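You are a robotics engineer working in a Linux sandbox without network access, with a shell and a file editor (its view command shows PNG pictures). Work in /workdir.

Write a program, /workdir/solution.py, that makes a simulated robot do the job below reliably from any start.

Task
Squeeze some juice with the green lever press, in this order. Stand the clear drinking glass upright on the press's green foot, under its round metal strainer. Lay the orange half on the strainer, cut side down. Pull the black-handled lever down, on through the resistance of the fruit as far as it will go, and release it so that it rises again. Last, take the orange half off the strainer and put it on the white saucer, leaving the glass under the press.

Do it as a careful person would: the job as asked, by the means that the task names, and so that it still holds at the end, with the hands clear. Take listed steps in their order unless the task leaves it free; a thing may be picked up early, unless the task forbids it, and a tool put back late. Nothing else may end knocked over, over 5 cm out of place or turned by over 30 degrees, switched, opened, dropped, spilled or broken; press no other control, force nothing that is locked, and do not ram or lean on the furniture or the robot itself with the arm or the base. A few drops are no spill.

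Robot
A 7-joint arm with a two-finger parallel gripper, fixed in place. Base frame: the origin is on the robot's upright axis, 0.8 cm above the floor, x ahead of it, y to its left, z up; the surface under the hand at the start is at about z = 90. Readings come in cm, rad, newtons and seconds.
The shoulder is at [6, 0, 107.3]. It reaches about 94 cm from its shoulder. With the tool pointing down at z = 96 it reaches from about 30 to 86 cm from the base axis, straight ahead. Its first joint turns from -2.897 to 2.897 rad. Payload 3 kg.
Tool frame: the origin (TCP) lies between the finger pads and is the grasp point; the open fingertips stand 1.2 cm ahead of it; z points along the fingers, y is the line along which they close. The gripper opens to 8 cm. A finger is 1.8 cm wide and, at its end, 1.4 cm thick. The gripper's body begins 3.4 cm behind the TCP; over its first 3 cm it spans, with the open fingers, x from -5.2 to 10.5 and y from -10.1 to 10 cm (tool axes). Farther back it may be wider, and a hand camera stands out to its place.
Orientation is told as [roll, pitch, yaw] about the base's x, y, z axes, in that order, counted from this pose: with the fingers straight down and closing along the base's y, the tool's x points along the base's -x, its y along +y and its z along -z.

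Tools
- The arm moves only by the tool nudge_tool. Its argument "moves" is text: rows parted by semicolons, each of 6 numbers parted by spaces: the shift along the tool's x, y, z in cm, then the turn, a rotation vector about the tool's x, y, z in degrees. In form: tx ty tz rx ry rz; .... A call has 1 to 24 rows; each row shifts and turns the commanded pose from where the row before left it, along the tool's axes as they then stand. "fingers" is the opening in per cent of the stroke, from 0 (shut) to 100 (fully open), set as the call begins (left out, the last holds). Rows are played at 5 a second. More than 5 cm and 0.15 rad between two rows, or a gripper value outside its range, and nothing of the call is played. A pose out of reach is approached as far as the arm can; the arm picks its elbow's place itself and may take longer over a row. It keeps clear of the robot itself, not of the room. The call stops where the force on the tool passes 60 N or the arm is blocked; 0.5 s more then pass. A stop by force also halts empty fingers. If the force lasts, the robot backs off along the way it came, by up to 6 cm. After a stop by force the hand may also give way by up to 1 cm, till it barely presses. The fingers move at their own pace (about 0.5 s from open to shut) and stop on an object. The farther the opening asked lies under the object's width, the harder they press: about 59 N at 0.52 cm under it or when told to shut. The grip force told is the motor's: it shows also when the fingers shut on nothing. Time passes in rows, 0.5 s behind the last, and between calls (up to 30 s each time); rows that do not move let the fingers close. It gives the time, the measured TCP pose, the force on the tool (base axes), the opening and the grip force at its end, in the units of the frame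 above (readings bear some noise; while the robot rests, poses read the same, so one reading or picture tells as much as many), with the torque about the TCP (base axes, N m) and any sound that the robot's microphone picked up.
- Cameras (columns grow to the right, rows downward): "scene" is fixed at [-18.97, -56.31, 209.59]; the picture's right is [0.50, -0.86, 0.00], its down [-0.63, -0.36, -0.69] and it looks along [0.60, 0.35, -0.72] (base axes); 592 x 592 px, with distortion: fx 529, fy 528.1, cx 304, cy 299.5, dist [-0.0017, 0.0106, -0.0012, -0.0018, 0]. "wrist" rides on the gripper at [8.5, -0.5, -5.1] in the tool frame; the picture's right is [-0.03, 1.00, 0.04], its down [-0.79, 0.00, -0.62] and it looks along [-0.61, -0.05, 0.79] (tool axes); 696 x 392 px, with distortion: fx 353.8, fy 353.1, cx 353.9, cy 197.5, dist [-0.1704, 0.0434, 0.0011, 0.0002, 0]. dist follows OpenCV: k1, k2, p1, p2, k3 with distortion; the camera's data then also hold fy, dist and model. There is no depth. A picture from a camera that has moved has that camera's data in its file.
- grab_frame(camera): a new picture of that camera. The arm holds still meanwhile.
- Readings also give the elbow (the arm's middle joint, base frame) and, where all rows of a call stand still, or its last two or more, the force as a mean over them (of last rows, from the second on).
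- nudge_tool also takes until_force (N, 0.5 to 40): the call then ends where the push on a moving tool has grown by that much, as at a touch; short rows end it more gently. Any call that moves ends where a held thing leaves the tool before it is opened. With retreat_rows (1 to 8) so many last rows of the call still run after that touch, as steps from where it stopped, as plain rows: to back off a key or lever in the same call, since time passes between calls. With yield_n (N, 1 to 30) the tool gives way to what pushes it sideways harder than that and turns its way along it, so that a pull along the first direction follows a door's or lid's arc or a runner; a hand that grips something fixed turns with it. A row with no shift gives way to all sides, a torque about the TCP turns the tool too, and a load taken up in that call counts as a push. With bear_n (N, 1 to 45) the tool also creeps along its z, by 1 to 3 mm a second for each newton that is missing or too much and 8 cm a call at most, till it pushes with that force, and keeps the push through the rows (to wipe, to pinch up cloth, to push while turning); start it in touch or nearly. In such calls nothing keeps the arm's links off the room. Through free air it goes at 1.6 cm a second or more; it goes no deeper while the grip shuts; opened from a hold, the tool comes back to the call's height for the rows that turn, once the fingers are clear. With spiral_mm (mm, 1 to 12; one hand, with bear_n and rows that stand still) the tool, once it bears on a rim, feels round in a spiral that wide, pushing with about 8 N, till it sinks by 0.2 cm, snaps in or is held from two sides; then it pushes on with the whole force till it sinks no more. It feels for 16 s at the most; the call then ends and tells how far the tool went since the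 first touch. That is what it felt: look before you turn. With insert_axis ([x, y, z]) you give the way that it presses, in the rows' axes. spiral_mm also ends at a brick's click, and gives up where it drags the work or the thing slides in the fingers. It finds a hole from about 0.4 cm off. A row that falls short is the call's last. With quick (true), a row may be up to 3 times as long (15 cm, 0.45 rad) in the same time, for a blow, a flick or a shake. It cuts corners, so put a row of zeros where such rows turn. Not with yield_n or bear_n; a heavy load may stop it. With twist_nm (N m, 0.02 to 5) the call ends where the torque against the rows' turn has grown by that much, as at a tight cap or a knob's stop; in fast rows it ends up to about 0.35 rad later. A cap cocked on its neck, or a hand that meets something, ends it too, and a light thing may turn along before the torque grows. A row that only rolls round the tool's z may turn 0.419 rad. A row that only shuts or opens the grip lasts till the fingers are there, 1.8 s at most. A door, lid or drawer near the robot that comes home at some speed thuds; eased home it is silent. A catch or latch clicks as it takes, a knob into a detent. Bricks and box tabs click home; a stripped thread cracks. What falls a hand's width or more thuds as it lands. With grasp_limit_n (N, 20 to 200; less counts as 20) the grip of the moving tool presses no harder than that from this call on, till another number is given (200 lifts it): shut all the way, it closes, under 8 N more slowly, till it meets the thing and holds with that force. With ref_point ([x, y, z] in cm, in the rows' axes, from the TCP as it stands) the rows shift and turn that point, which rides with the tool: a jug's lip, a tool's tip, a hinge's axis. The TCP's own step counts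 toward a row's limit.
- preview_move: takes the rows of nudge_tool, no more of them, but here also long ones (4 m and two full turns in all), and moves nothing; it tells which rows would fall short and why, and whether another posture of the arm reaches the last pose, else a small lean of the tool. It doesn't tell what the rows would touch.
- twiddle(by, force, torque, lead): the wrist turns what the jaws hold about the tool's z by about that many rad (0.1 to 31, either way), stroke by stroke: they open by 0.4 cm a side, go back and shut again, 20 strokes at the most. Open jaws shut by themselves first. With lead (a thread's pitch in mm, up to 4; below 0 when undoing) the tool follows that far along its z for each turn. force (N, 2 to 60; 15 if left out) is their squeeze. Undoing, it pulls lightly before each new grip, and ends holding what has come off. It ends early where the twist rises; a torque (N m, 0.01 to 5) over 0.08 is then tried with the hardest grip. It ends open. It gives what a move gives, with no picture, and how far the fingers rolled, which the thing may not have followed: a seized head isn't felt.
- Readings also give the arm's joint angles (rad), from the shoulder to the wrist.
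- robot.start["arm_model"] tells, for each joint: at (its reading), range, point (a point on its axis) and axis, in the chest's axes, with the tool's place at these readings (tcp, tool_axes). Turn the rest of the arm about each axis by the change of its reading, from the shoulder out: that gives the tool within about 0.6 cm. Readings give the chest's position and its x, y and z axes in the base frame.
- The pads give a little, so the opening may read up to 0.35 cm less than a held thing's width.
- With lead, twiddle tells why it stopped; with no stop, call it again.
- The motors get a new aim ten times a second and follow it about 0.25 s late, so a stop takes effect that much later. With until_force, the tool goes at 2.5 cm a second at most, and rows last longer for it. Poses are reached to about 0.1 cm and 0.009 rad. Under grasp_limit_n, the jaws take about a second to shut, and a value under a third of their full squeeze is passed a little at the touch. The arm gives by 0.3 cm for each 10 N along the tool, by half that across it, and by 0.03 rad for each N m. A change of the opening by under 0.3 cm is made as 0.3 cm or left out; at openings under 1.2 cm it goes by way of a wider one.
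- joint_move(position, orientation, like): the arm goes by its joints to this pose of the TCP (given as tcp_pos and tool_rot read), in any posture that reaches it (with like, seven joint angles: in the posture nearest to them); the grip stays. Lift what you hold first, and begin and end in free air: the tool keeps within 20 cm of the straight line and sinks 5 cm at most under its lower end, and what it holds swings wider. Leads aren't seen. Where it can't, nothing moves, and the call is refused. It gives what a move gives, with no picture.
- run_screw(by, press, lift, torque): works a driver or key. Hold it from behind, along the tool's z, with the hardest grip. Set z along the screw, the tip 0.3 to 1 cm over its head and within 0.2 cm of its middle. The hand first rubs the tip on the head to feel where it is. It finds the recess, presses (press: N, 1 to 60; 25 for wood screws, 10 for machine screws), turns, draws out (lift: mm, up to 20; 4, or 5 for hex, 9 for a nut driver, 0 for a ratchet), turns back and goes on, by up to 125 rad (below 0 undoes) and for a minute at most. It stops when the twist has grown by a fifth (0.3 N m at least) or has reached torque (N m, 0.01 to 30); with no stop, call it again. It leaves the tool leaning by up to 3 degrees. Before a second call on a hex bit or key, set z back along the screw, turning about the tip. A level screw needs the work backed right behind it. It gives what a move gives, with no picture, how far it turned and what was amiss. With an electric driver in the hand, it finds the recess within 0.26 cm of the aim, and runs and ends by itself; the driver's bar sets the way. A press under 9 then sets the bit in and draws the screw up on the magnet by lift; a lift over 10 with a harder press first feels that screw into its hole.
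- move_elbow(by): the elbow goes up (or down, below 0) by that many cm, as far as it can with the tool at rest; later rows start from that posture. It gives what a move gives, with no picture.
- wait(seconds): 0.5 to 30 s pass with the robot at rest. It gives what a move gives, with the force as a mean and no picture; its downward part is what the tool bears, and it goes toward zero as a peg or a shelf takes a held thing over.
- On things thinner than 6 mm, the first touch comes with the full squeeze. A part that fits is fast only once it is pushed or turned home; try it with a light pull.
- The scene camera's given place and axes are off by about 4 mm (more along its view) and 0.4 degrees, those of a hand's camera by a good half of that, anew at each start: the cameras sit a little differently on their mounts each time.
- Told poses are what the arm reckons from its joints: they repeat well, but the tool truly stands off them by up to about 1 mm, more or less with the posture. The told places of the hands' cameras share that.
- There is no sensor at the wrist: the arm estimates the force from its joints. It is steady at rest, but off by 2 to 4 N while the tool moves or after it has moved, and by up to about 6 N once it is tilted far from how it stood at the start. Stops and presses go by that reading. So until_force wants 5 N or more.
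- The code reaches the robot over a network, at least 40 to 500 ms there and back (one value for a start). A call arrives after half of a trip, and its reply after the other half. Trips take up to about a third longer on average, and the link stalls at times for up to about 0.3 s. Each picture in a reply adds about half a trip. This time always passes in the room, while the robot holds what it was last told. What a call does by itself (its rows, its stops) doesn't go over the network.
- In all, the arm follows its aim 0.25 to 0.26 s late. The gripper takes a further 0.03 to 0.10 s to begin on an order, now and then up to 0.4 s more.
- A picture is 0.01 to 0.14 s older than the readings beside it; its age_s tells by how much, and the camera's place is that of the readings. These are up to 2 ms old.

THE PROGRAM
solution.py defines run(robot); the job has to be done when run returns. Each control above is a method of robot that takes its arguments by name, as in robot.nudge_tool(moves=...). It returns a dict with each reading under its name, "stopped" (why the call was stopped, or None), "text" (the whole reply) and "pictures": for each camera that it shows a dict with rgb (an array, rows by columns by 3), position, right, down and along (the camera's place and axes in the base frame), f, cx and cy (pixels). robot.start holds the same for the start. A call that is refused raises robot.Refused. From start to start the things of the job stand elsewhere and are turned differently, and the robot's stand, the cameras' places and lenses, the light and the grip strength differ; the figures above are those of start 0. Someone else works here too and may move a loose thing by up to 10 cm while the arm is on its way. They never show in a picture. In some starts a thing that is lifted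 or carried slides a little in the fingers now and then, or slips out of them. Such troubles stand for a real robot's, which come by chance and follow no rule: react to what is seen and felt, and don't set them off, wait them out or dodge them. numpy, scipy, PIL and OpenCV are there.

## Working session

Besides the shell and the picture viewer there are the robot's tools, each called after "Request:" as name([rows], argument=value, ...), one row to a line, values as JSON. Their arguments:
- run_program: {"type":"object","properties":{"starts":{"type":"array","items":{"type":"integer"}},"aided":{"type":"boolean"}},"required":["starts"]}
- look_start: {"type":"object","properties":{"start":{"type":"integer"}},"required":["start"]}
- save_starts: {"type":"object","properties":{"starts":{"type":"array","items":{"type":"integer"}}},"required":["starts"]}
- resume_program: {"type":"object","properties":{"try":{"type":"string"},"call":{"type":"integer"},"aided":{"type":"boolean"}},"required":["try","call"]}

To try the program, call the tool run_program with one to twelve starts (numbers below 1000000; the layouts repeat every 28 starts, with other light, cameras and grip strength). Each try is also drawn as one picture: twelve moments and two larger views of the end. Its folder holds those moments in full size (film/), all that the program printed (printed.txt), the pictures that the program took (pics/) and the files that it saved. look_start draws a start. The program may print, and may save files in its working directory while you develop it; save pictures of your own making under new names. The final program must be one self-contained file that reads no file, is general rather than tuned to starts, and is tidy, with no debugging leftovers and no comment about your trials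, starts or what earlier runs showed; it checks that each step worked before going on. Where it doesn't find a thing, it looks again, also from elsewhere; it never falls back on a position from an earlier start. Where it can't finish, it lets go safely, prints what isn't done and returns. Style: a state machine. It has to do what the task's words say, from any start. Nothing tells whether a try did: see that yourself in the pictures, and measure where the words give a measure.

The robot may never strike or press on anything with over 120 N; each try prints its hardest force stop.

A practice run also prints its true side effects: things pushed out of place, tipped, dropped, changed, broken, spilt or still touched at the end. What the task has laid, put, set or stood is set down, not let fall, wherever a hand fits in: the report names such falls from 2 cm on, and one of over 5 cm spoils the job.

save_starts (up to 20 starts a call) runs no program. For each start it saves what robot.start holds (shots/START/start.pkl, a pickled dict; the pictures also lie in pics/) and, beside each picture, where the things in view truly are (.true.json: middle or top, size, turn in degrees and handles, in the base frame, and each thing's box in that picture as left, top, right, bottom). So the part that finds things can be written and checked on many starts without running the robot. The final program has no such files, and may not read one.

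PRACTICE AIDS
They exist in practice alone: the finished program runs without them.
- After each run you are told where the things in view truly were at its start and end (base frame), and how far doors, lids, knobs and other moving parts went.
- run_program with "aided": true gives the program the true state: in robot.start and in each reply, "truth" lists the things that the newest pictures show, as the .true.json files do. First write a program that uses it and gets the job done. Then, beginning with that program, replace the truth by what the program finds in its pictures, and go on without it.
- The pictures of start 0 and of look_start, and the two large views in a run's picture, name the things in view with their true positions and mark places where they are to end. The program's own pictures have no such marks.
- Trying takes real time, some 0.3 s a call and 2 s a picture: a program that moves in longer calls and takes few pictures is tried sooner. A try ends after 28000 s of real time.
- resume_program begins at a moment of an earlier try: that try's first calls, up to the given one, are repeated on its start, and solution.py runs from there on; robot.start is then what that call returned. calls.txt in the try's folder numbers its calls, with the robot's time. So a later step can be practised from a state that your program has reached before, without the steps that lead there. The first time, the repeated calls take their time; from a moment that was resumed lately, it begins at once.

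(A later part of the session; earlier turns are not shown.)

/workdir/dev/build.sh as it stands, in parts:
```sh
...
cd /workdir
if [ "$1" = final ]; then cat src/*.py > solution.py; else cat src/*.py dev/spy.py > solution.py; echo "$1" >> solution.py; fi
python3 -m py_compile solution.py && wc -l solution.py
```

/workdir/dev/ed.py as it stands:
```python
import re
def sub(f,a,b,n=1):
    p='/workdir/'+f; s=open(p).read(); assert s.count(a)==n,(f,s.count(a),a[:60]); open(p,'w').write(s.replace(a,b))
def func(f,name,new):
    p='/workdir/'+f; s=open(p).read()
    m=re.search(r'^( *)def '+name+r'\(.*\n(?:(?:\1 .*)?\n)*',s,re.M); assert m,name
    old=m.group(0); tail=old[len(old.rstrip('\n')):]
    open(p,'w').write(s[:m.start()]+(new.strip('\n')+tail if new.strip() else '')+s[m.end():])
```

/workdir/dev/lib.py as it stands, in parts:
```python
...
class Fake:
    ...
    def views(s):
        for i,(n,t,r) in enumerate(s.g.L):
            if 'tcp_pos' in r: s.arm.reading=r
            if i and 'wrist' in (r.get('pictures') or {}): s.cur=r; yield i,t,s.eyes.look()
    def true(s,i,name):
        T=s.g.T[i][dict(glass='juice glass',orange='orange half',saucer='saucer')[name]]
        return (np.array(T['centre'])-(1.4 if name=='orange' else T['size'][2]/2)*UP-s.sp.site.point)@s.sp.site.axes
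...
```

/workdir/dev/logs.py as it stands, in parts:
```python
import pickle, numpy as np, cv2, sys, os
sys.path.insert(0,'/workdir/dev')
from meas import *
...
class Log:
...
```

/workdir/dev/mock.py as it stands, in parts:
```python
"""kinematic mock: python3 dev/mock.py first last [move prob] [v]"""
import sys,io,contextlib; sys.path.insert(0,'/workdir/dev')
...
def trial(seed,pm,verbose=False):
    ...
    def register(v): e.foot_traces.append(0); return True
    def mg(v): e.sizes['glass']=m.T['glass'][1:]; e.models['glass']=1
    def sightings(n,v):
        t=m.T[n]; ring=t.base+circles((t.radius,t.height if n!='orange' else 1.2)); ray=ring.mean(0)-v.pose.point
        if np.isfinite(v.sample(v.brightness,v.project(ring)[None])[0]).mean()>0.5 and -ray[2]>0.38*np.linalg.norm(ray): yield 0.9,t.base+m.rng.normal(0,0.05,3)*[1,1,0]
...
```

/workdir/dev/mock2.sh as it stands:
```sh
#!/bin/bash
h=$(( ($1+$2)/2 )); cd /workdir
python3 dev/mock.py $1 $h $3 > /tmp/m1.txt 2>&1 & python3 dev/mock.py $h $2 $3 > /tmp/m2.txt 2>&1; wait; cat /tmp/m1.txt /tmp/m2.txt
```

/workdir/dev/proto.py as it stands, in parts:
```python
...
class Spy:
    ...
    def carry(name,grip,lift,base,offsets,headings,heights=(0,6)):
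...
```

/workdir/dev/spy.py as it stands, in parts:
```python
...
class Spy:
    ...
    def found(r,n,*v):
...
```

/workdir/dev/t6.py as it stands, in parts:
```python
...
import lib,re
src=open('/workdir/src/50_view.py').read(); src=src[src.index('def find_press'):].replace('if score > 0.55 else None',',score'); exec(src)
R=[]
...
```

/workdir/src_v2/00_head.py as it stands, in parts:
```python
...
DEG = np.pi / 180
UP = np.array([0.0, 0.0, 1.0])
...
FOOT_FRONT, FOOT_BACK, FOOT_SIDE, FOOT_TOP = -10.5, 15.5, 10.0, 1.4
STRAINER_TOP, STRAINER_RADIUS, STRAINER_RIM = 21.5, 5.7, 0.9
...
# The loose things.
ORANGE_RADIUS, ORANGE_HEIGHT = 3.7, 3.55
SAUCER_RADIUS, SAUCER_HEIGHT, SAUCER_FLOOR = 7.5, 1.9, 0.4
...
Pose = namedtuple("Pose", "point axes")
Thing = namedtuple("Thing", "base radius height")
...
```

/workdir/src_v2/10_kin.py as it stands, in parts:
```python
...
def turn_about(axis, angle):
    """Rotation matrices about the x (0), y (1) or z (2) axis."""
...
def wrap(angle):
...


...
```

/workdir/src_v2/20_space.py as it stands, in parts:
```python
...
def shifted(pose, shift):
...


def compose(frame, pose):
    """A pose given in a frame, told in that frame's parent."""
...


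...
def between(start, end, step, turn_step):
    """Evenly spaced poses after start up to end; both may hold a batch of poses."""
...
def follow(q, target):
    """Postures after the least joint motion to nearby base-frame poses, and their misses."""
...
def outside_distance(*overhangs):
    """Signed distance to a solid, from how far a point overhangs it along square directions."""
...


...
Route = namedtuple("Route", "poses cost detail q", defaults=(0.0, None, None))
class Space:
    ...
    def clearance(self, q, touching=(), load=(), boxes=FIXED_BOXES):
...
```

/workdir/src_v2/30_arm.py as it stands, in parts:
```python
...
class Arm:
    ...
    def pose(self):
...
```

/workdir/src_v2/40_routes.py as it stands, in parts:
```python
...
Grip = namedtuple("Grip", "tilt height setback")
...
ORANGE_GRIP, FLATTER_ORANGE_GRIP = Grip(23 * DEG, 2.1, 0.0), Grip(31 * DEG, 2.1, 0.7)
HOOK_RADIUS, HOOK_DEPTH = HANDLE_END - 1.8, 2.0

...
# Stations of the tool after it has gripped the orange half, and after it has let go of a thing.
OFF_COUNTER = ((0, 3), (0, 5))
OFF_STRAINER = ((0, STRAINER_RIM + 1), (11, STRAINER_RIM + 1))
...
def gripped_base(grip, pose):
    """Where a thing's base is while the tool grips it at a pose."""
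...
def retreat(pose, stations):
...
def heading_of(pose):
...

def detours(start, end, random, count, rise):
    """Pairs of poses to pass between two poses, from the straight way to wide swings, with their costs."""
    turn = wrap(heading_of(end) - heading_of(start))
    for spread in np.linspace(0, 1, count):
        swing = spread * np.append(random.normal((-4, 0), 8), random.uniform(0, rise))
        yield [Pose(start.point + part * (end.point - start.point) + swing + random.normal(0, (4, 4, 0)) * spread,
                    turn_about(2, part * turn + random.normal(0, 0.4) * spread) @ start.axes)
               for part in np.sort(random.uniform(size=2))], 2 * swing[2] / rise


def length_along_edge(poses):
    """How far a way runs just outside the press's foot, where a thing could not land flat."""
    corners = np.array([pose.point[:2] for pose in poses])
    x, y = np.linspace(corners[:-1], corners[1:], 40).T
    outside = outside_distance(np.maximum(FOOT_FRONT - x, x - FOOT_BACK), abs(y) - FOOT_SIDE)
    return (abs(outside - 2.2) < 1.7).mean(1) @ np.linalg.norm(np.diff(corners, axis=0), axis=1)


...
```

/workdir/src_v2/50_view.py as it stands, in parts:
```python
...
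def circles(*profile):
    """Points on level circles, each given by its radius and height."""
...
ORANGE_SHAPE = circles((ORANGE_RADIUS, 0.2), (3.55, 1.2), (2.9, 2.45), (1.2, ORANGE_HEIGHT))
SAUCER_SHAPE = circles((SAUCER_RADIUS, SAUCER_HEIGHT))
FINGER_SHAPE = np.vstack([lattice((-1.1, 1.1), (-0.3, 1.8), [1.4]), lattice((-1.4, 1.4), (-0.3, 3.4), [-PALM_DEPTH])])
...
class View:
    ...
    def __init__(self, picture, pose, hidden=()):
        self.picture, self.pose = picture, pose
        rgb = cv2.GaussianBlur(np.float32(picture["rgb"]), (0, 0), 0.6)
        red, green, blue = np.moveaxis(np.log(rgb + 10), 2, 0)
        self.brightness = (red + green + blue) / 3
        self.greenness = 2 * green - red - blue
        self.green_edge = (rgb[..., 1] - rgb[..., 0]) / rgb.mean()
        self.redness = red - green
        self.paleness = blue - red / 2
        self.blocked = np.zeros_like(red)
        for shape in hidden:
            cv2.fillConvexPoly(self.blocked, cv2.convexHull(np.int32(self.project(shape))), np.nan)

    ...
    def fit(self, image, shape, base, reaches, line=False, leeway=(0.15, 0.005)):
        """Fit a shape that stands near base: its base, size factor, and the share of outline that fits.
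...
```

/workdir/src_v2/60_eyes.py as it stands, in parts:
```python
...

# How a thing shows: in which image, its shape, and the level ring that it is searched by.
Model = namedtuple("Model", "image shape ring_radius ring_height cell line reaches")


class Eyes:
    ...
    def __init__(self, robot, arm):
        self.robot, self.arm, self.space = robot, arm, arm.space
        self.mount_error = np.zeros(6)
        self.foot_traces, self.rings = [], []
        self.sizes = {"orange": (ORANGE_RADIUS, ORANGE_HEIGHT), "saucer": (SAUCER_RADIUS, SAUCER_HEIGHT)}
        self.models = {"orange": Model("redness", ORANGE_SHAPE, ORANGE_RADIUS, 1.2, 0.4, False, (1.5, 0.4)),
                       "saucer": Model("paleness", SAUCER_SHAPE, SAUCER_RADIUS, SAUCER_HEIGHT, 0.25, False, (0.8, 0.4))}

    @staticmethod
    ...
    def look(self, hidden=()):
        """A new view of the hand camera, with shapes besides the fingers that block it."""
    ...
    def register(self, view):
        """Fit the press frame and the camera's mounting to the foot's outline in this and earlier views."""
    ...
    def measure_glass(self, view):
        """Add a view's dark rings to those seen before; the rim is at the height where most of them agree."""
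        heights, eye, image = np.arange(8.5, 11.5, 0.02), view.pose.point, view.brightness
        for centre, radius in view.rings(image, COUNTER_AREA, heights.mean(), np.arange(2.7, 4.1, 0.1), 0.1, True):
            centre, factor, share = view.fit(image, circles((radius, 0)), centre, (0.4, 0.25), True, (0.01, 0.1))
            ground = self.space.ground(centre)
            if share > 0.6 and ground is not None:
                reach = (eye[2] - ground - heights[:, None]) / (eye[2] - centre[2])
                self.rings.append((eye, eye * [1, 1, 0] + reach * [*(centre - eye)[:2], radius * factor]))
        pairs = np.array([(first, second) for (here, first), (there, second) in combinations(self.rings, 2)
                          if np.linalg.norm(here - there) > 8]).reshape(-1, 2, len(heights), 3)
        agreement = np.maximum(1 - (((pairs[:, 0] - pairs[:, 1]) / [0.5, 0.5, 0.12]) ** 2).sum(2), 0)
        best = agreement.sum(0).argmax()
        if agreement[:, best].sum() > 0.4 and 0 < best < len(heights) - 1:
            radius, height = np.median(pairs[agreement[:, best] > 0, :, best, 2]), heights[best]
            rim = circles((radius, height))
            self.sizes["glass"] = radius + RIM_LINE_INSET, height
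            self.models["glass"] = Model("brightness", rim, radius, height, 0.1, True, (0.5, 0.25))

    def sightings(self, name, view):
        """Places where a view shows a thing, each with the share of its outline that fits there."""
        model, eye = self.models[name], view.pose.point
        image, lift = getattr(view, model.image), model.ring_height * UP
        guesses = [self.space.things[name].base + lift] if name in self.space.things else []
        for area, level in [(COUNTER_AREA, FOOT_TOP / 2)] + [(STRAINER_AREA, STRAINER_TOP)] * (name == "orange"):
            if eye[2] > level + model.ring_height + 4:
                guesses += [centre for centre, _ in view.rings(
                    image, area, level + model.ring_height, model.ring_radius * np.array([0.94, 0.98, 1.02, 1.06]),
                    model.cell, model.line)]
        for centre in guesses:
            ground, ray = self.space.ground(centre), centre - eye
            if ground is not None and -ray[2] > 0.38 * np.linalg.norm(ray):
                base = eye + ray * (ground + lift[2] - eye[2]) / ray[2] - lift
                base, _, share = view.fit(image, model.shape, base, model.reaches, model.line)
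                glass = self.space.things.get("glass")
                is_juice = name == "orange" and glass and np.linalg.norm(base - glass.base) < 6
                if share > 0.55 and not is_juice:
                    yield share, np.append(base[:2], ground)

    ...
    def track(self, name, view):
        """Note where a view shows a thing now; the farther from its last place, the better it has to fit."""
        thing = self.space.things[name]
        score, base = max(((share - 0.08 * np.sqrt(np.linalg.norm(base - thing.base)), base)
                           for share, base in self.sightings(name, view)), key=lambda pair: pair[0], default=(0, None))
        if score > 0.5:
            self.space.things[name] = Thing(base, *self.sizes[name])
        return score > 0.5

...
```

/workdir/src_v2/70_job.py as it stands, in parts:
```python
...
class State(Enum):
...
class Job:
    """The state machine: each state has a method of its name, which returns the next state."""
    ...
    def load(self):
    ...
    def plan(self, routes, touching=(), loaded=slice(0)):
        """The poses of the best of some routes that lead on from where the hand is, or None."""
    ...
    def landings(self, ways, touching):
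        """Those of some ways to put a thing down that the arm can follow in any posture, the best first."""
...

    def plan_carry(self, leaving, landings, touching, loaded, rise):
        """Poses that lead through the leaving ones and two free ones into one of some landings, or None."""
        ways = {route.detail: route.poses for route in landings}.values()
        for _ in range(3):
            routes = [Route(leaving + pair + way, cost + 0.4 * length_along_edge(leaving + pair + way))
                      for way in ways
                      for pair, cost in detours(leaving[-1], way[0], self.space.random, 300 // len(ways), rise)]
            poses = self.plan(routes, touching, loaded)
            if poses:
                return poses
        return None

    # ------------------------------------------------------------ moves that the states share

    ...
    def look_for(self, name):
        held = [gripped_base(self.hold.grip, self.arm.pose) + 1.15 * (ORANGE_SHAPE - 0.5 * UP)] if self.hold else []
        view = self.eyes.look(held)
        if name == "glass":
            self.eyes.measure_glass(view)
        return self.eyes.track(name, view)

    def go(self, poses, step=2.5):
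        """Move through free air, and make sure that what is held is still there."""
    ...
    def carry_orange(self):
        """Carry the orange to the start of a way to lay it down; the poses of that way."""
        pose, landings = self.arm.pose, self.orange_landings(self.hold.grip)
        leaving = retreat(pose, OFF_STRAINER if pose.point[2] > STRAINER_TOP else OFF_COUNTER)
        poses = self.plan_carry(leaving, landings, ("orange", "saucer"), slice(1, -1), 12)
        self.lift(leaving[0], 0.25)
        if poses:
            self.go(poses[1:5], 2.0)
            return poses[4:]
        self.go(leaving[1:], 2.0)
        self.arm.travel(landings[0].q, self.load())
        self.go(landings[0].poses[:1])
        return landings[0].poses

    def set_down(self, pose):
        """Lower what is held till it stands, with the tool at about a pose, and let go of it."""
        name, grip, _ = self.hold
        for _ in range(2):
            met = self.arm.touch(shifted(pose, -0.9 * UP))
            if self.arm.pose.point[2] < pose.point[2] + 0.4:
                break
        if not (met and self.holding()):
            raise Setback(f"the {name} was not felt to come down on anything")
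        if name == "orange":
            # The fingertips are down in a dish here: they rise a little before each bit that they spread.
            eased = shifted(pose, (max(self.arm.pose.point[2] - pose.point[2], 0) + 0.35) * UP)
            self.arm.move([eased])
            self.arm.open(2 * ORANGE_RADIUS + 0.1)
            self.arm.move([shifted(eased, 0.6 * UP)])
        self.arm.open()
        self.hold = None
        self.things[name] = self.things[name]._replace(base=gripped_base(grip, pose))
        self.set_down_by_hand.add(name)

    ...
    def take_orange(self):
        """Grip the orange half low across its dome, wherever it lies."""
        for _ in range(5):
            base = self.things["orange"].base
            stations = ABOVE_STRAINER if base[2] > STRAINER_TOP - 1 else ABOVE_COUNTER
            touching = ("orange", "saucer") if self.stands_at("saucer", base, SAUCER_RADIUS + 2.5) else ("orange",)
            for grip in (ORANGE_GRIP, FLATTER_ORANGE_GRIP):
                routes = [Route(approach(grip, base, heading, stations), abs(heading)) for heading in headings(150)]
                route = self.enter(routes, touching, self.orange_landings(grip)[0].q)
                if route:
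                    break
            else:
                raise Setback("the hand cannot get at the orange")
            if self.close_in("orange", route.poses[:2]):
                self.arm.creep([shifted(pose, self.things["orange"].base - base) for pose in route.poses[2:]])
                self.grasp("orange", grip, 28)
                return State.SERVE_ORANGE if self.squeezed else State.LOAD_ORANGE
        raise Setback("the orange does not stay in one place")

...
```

View /workdir/v/a.png

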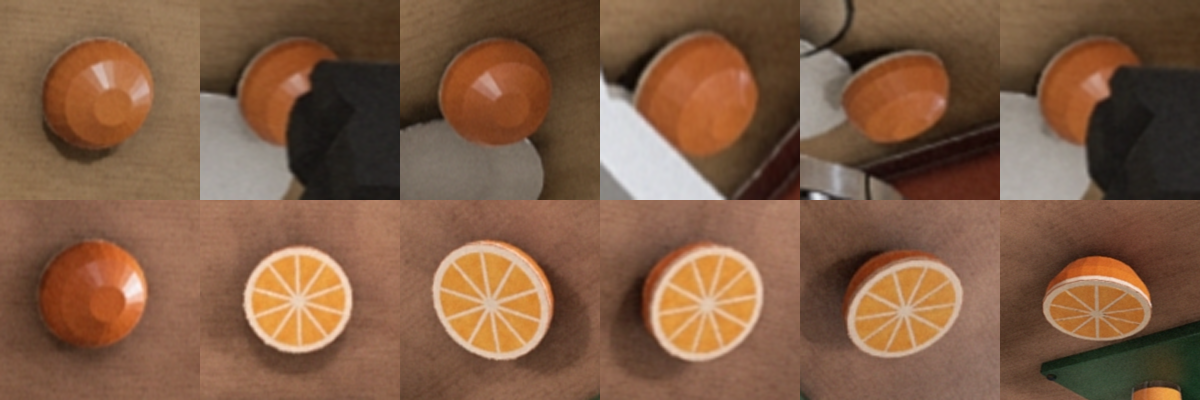

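```bash
cd /workdir && python3 - <<'E'
import sys; sys.path.insert(0,'dev')
from ed import *
# ---- seeing an upturned half
sub('src/00_head.py',"ORANGE_RADIUS, ORANGE_HEIGHT = 3.7, 3.55","ORANGE_RADIUS, ORANGE_HEIGHT, FLESH_RADIUS = 3.7, 3.55, 3.1")
sub('src/50_view.py',"""        self.paleness = blue - red / 2
""","""        self.yellowness = red - blue
        self.paleness = blue - red / 2
""")
sub('src/50_view.py',"SAUCER_SHAPE = circles(","FLESH_SHAPE = circles((FLESH_RADIUS, ORANGE_HEIGHT))\nSAUCER_SHAPE = circles(")
sub('src/60_eyes.py','''# How a thing shows: in which image, its shape, and the level ring that it is searched by.
Model = namedtuple("Model", "image shape ring_radius ring_height cell line reaches")
''','''# How a thing shows: in which image, its shape, and the level ring that it is searched by. A small ring
# is easily mistaken in one view, so it needs the support of a second one.
Model = namedtuple("Model", "image shape ring_radius ring_height cell line reaches support")
ONE_VIEW, TWO_VIEWS = 0.25, 0.55
DOME_MODEL = Model("redness", ORANGE_SHAPE, ORANGE_RADIUS, 1.2, 0.4, False, (1.5, 0.4), ONE_VIEW)
FLESH_MODEL = Model("yellowness", FLESH_SHAPE, FLESH_RADIUS, ORANGE_HEIGHT, 0.2, False, (0.6, 0.3), TWO_VIEWS)
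SAUCER_MODEL = Model("paleness", SAUCER_SHAPE, SAUCER_RADIUS, SAUCER_HEIGHT, 0.25, False, (0.8, 0.4), ONE_VIEW)
''')
sub('src/60_eyes.py','''        self.models = {"orange": Model("redness", ORANGE_SHAPE, ORANGE_RADIUS, 1.2, 0.4, False, (1.5, 0.4)),
                       "saucer": Model("paleness", SAUCER_SHAPE, SAUCER_RADIUS, SAUCER_HEIGHT, 0.25, False, (0.8, 0.4))}
''','''        self.models = {"orange": DOME_MODEL, "saucer": SAUCER_MODEL}
''')
sub('src/60_eyes.py',"0.1, True, (0.5, 0.25))","0.1, True, (0.5, 0.25), TWO_VIEWS)")
sub('src/60_eyes.py',"def sightings(self, name, view):","def sightings(self, name, model, view):")
sub('src/60_eyes.py',"""        model, eye = self.models[name], view.pose.point
        image, lift = getattr(view, model.image), model.ring_height * UP
""","""        image, eye, lift = getattr(view, model.image), view.pose.point, model.ring_height * UP
""")
func('src/60_eyes.py','find','''
    def consensus(self, name, model, views):
        """The most support that the views give to one place of a thing, and that place."""
        def support(sighting):
            shares = [max((share for share, base in each if np.linalg.norm(base - sighting[1]) < 1.5), default=0.5)
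                      for each in seen]
            return sum(shares) - 0.5 * len(seen), sighting[0]

        seen = [list(self.sightings(name, model, view)) for view in views]
        best = max((sighting for each in seen for sighting in each), key=support, default=None)
        return (support(best)[0], best[1]) if best else (0.0, None)

    def find(self, name, views):
        """Note where several views show a thing, and for the orange which side is up; tell whether they do."""
        if name not in self.models:
            return False
        models = (DOME_MODEL, FLESH_MODEL) if name == "orange" else (self.models[name],)
        support, base, model = max(((*self.consensus(name, model, views), model) for model in models),
                                   key=lambda found: found[0])
        if support >= model.support:
            self.models[name], self.space.things[name] = model, Thing(base, *self.sizes[name])
        return support >= model.support
''')
sub('src/60_eyes.py',"""        thing = self.space.things[name]
        score, base = max(((share - 0.08 * np.sqrt(np.linalg.norm(base - thing.base)), base)
                           for share, base in self.sightings(name, view)), key=lambda pair: pair[0], default=(0, None))
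""","""        last = self.space.things[name].base
        score, base = max(((share - 0.08 * np.sqrt(np.linalg.norm(base - last)), base)
                           for share, base in self.sightings(name, self.models[name], view)),
                          key=lambda pair: pair[0], default=(0, None))
""")
# ---- low carries
sub('src/40_routes.py',"""HOOK_RADIUS, HOOK_DEPTH =""","""UPTURNED_ORANGE_GRIP = Grip(23 * DEG, 3.0, 0.0)
HOOK_RADIUS, HOOK_DEPTH =""")
sub('src/40_routes.py',"OFF_COUNTER = ((0, 3), (0, 5))","OFF_COUNTER = ((0, 3), (0, 4))")
func('src/40_routes.py','detours','''
def detours(start, end, random, count, rise):
    """Pairs of poses to pass between two poses: straight or in wide swings, changing height early or late."""
    turn, span = wrap(heading_of(end) - heading_of(start)), end.point - start.point
    for spread in np.linspace(0, 1, count):
        swing = np.append(random.normal((-3, 0), 8), max(random.uniform(-rise, rise), 0))
        yield [Pose(start.point + [along, along, up] * span + spread * (swing + random.normal(0, (4, 4, 0))),
                    turn_about(2, along * turn + spread * random.normal(0, 0.4)) @ start.axes)
               for along, up in np.sort(random.uniform(-0.3, 1.3, (2, 2)), 0).clip(0, 1)]
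''')
func('src/40_routes.py','length_along_edge','''
def drop_risk(grip, poses):
    """A cost for the stretches of a way where a thing would fall far, or could not land flat by the press's foot."""
    corners = np.array([gripped_base(grip, pose) for pose in poses])
    x, y, z = np.linspace(corners[:-1], corners[1:], 40).T
    outside = outside_distance(np.maximum(FOOT_FRONT - x, x - FOOT_BACK), abs(y) - FOOT_SIDE)
    risk = 0.02 + 0.2 * np.clip((z - 4) / 8, 0, 1) + 0.4 * (abs(outside - 2.2) < 1.7)
    return risk.mean(1) @ np.linalg.norm(np.diff(corners, axis=0), axis=1)
''')
func('src/70_job.py','plan_carry','''
    def plan_carry(self, leaving, landings, touching, loaded, rise):
        """Poses that lead through the leaving ones and two free ones into one of some landings, or None."""
        endings = {route.detail: route.poses for route in landings}.values()
        ways = [leaving + pair + ending for ending in endings
                for pair in detours(leaving[-1], ending[0], self.space.random, 1500 // len(endings), rise)]
        routes = sorted((Route(way, drop_risk(self.hold.grip, way)) for way in ways), key=lambda route: route.cost)
        for first in range(0, len(routes), 300):
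            poses = self.plan(routes[first:first + 300], touching, loaded)
            if poses:
                return poses
        return None
''')
sub('src/70_job.py',"""        leaving = retreat(pose, OFF_STRAINER if pose.point[2] > STRAINER_TOP else OFF_COUNTER)
        poses = self.plan_carry(leaving, landings, ("orange", "saucer"), slice(1, -1), 12)
""","""        for leaving in orange_exits(pose, landings[0].poses[-1]):
            poses = self.plan_carry(leaving, landings, ("orange", "saucer"), slice(1, -1), 12)
            if poses:
                break
""")
sub('src/70_job.py',"            self.go(poses[1:5], 2.0)\n","            self.go(poses[1:5])\n")
sub('src/40_routes.py',"""def detours(""",'''def orange_exits(pose, goal):
    """Ways to take the gripped orange half away; off the strainer best along the counter, not towards its edge."""
    if pose.point[2] < STRAINER_TOP:
        return [retreat(pose, OFF_COUNTER)]
    lifted, in_front = retreat(pose, OFF_STRAINER)
    beside = shifted(lifted, [0, np.copysign(OFF_STRAINER[1][0], goal.point[1]), 0])
    return [[lifted, beside]] * int(goal.point[2] < STRAINER_TOP) + [[lifted, in_front]]


def detours(''')
# ---- taking an upturned half
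sub('src/70_job.py','''        """Grip the orange half low across its dome, wherever it lies."""
''','''        """Grip the orange half wherever it lies: low across its dome, or by its edge if it lies cut side up."""
        upturned = self.eyes.models["orange"] is FLESH_MODEL
        if upturned and not self.squeezed:
            print("The orange half lies cut side up, and the hand cannot turn it over.")
            return State.GIVEN_UP
''')
sub('src/70_job.py',"for grip in (ORANGE_GRIP, FLATTER_ORANGE_GRIP):","for grip in [UPTURNED_ORANGE_GRIP] if upturned else [ORANGE_GRIP, FLATTER_ORANGE_GRIP]:")
sub('src/70_job.py','''        if name == "orange":
            # The fingertips''','''        if grip in (ORANGE_GRIP, FLATTER_ORANGE_GRIP):
            # The fingertips''')
sub('src/70_job.py','''        held = [gripped_base(self.hold.grip, self.arm.pose) + 1.15 * (ORANGE_SHAPE - 0.5 * UP)] if self.hold else []
        view = self.eyes.look(held)
''','''        orange = 1.15 * (np.vstack([ORANGE_SHAPE, self.eyes.models["orange"].shape]) - 0.5 * UP)
        view = self.eyes.look([gripped_base(self.hold.grip, self.arm.pose) + orange] if self.hold else [])
''')
sub('dev/spy.py',"def sightings(n,v):\n        r=list(sg(n,v))","def sightings(n,m,v):\n        r=list(sg(n,m,v))")
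sub('dev/mock.py',"e.models['glass']=1\n    def sightings(n,v):\n","e.models['glass']=DOME_MODEL._replace(support=TWO_VIEWS)\n    def sightings(n,mo,v):\n        if mo is FLESH_MODEL: return\n")
E
dev/build.sh; cat dev/lib.py
```

```text
1550 solution.py
import sys,glob,time; sys.path.insert(0,'/workdir/dev')
import logs, meas, pickle
from logs import Log, tile
exec(''.join(open(f).read() for f in sorted(glob.glob('/workdir/src/*.py'))))
np.set_printoptions(suppress=True,precision=2,linewidth=200)
yaw=lambda p:np.arctan2(p.axes[1,0],p.axes[0,0])
class Fake:
    def __init__(s,run):
        s.g=Log(run); s.start=s.g.L[0][2]; st=s.start
        s.sp=Space(st['arm_model']['range'],relative(reading_pose(st),picture_pose(st['pictures']['wrist'])))
        s.arm=Arm(s,s.sp); s.eyes=Eyes(s,s.arm); p=st['pictures']['scene']; r=press_site(View(p,picture_pose(p))); s.sp.site=r[0] if not isinstance(r,Pose) else r
    def grab_frame(s,camera): return s.cur
    def views(s):
        for i,(n,t,r) in enumerate(s.g.L):
            if 'tcp_pos' in r: s.arm.reading=r
            if i and 'wrist' in (r.get('pictures') or {}): s.cur=r; yield i,t,s.eyes.look()
    def true(s,i,name):
        T=s.g.T[i][dict(glass='juice glass',orange='orange half',saucer='saucer')[name]]
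        return (np.array(T['centre'])-(1.4 if name=='orange' else T['size'][2]/2)*UP-s.sp.site.point)@s.sp.site.axes
RUNS=[r.split('/')[-1] for r in sorted(glob.glob('/workdir/runs/008*')+glob.glob('/workdir/runs/009*')+glob.glob('/workdir/runs/010*'))]
```

```bash
cd /workdir && cat > dev/t7.py <<'E'
import os; os.environ['OMP_NUM_THREADS']=os.environ['OPENBLAS_NUM_THREADS']='1'
import sys; sys.path.insert(0,'/workdir/dev')
from lib import *
if sys.argv[1]=='a':
    f=Fake('016_start32'); k=0
    for i,t,v in f.views():
        if len(f.eyes.foot_traces)<4 and t=='survey': f.eyes.register(v)
        if i>234:
            T=f.true(i,'orange')*[1,1,0]; k+=1
            b,fac,sh=v.fit(v.yellowness,FLESH_SHAPE,T,(0.6,0.3),False,(0.01,0.1))
            print(i,t[:4],'free r %.2f sh %.2f'%(fac*FLESH_RADIUS,sh),[(round(float(s),2),(b-T)[:2]) for s,b in f.eyes.sightings('orange',FLESH_MODEL,v)])
            if k>7: break
else:
    o=[]
    for run in sorted(glob.glob('runs/01[458]*')):
        f=Fake(run[5:]); V=[]
        for i,t,v in f.views():
            if t=='survey': f.eyes.register(v); V.append(v)
            if len(V)==4: break
        o.append('%.2f/%.2f'%tuple(f.eyes.consensus('orange',m,V)[0] for m in (DOME_MODEL,FLESH_MODEL)))
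    print(*o)
E
python3 dev/t7.py a > /tmp/a.txt 2>&1 & python3 dev/t7.py b; wait; cat /tmp/a.txt; dev/mock2.sh 0 28 0.3
```

```text
1.32/0.36 1.09/0.14 1.39/0.22 1.33/0.15 1.22/0.17 1.29/0.12 1.40/0.10 1.19/0.16 1.30/0.32 1.31/0.34 1.42/0.11 0.85/0.18 1.37/0.36 1.36/0.17 1.38/0.08 0.88/0.14 1.21/0.11 1.33/0.14 1.33/0.39 1.36/0.27 1.18/0.35 1.18/0.31 1.12/0.33 0.85/0.11 1.27/0.14 1.50/0.11 1.17/0.35 1.45/0.21 1.29/0.21 1.21/0.28
240 surv free r 3.13 sh 1.00 [(0.7, array([17.91, -4.4 ])), (1.0, array([-0.11,  0.05]))]
244 surv free r 3.14 sh 1.00 [(1.0, array([-0.07,  0.12])), (0.6, array([18.01, -3.03]))]
251 surv free r 3.14 sh 1.00 [(1.0, array([-0.08,  0.08]))]
256 surv free r 3.16 sh 1.00 [(1.0, array([-0.1 , -0.03])), (0.56, array([18.05, -6.34]))]
265 take free r 3.15 sh 0.96 [(0.96, array([-0.17,  0.17]))]
275 surv free r 3.13 sh 1.00 [(0.59, array([18.02, -4.45])), (1.0, array([-0.11,  0.05]))]
279 surv free r 3.14 sh 1.00 [(1.0, array([-0.07,  0.12])), (0.64, array([17.97, -3.05]))]
285 surv free r 3.14 sh 1.00 [(1.0, array([-0.1 ,  0.06]))]
median/max time,cpu [235.45   7.75] [243.98  11.72]
median/max time,cpu [233.74   7.27] [245.81  16.19]
```

```bash
cd /workdir && sed -i 's/3.7, 3.55, 3.1$/3.7, 3.55, 3.15/' src/00_head.py && cat > dev/carry.py <<'E'
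import sys; sys.path.insert(0,'/workdir/dev')
from mock import *
pc=Job.plan_carry; rec=[]
def plan_carry(s,leaving,landings,touching,loaded,rise):
    P=pc(s,leaving,landings,touching,loaded,rise)
    if not P: rec.append('none'); return P
    q=s.arm.q[None]; last=s.arm.pose; G=[]; hi=0; Ln=0
    for k,p in enumerate(P[:5]):
        g=99
        for t in between(last,p,0.7,0.05):
            q=follow(q,compose(s.space.site,t))[0]; g=min(g,s.space.clearance(q,touching,s.load())[0]); d=np.linalg.norm(t.point-last.point); Ln+=d; hi+=d*(gripped_base(s.hold.grip,t)[2]>7); last=t
        G.append(g)
    side='S' if len(leaving)>1 and abs((leaving[1].point-leaving[0].point)[1])>10.9 else ''
    rec.append(f'{s.hold.name[0]}{side} L{Ln:.0f} hi{hi:.0f} g{min(G[1:]):.1f}'); return P
Job.plan_carry=plan_carry
for seed in range(int(sys.argv[1]),int(sys.argv[2])):
    trial(seed,0.0); print(seed,' | '.join(rec)); rec.clear()
E
python3 dev/carry.py 0 14 > /tmp/a.txt & python3 dev/carry.py 14 28 > /tmp/b.txt; wait; cat /tmp/a.txt /tmp/b.txt
```

```text
0 g L38 hi0 g0.6 | o L67 hi20 g2.6 | oS L26 hi26 g0.8
1 g L31 hi0 g0.6 | o L44 hi20 g2.6 | oS L29 hi29 g0.6
2 g L16 hi0 g0.6 | o L42 hi20 g2.5 | oS L30 hi30 g0.7
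3 g L38 hi0 g0.7 | o L45 hi20 g2.4 | oS L28 hi28 g0.7
4 g L15 hi0 g0.7 | o L41 hi20 g2.6 | oS L30 hi30 g0.8
5 g L32 hi0 g0.9 | o L43 hi20 g2.6 | oS L28 hi28 g0.7
6 g L24 hi0 g0.9 | o L44 hi20 g3.0 | oS L42 hi42 g0.7
7 g L23 hi0 g0.7 | o L45 hi20 g2.5 | oS L34 hi34 g0.7
8 g L20 hi0 g0.5 | o L42 hi20 g2.5 | oS L27 hi27 g0.8
9 g L40 hi0 g0.8 | o L42 hi20 g2.4 | oS L28 hi28 g0.8
10 g L27 hi0 g0.9 | o L42 hi20 g2.9 | oS L29 hi29 g0.7
11 g L37 hi0 g1.0 | o L48 hi22 g3.5 | oS L27 hi27 g0.8
12 g L32 hi0 g0.7 | o L40 hi20 g3.0 | oS L40 hi40 g0.8
13 g L31 hi0 g1.0 | o L45 hi20 g2.4 | oS L28 hi28 g0.8
14 g L20 hi0 g0.9 | o L45 hi20 g2.5 | oS L30 hi30 g0.7
15 g L21 hi0 g0.8 | o L41 hi20 g3.1 | oS L44 hi44 g0.7
16 g L25 hi0 g0.6 | o L43 hi20 g3.0 | oS L30 hi30 g0.6
17 g L24 hi0 g0.9 | o L46 hi21 g1.9 | oS L28 hi28 g0.8
18 g L26 hi0 g0.9 | o L41 hi20 g3.1 | oS L30 hi30 g0.7
19 g L20 hi0 g0.7 | o L46 hi20 g2.3 | oS L27 hi27 g0.7
20 g L41 hi0 g0.6 | o L44 hi20 g1.8 | oS L27 hi27 g0.7
21 g L27 hi0 g1.0 | o L41 hi20 g2.9 | oS L28 hi28 g0.7
22 g L24 hi0 g0.9 | o L43 hi20 g2.6 | oS L31 hi31 g0.6
23 g L15 hi0 g0.8 | o L41 hi20 g2.7 | oS L29 hi29 g0.7
24 g L23 hi0 g1.0 | o L42 hi20 g2.7 | oS L29 hi29 g0.7
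25 g L20 hi0 g0.6 | o L41 hi22 g3.3 | oS L28 hi28 g0.7
26 g L30 hi0 g0.8 | o L43 hi20 g2.3 | oS L29 hi29 g0.7
27 g L30 hi0 g1.0 | o L43 hi20 g1.6 | oS L32 hi32 g0.7
```

```bash
cd /workdir && python3 - <<'E'
import sys; sys.path.insert(0,'dev')
from ed import *
sub('dev/carry.py',"""f'{s.hold.name[0]}{side} L{Ln:.0f} hi{hi:.0f} g{min(G[1:]):.1f}')""","""f'{s.hold.name[0]}{side} '+' '.join('%.1f'%g for g in G)*(bool(side) or s.hold.name=='glass'))""")
E
python3 dev/carry.py 0 7 > /tmp/a.txt & python3 dev/carry.py 12 19 > /tmp/b.txt; wait; cat /tmp/a.txt /tmp/b.txt
```

```text
0 g 0.7 2.0 3.2 2.8 0.6 | o  | oS 0.6 0.8 1.0 2.8 2.8
1 g 0.7 2.3 2.0 2.5 0.6 | o  | oS 0.6 0.6 2.9 4.0 2.7
2 g 0.7 4.2 4.2 2.8 0.6 | o  | oS 0.6 0.7 2.5 4.1 2.4
3 g 0.7 4.2 4.2 1.4 0.7 | o  | oS 0.6 0.7 2.7 4.1 4.4
4 g 0.7 2.3 2.5 2.8 0.7 | o  | oS 0.6 0.8 2.8 4.0 4.9
5 g 0.7 3.9 2.5 2.7 0.9 | o  | oS 0.6 0.7 2.5 1.4 2.6
6 g 0.7 4.2 3.6 2.8 0.9 | o  | oS 0.6 0.7 2.4 2.6 4.5
12 g 0.7 4.2 3.1 2.8 0.7 | o  | oS 0.6 0.8 2.0 1.7 1.5
13 g 0.7 4.2 3.1 2.8 1.0 | o  | oS 0.6 0.8 2.5 4.3 4.3
14 g 0.0 2.5 3.2 2.8 0.9 | o  | oS 0.6 0.7 2.7 4.8 3.1
15 g 0.6 0.8 3.3 2.8 1.0 | o  | oS 0.6 0.7 2.8 4.6 9.6
16 g 0.7 4.3 4.4 2.8 0.6 | o  | oS 0.6 0.6 2.4 2.7 3.3
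17 g -0.1 2.3 3.5 2.8 0.9 | o  | oS 0.6 0.8 2.9 3.7 4.2
18 g 0.7 3.4 3.8 2.8 0.9 | o  | oS 0.6 0.7 2.7 5.2 4.2
```

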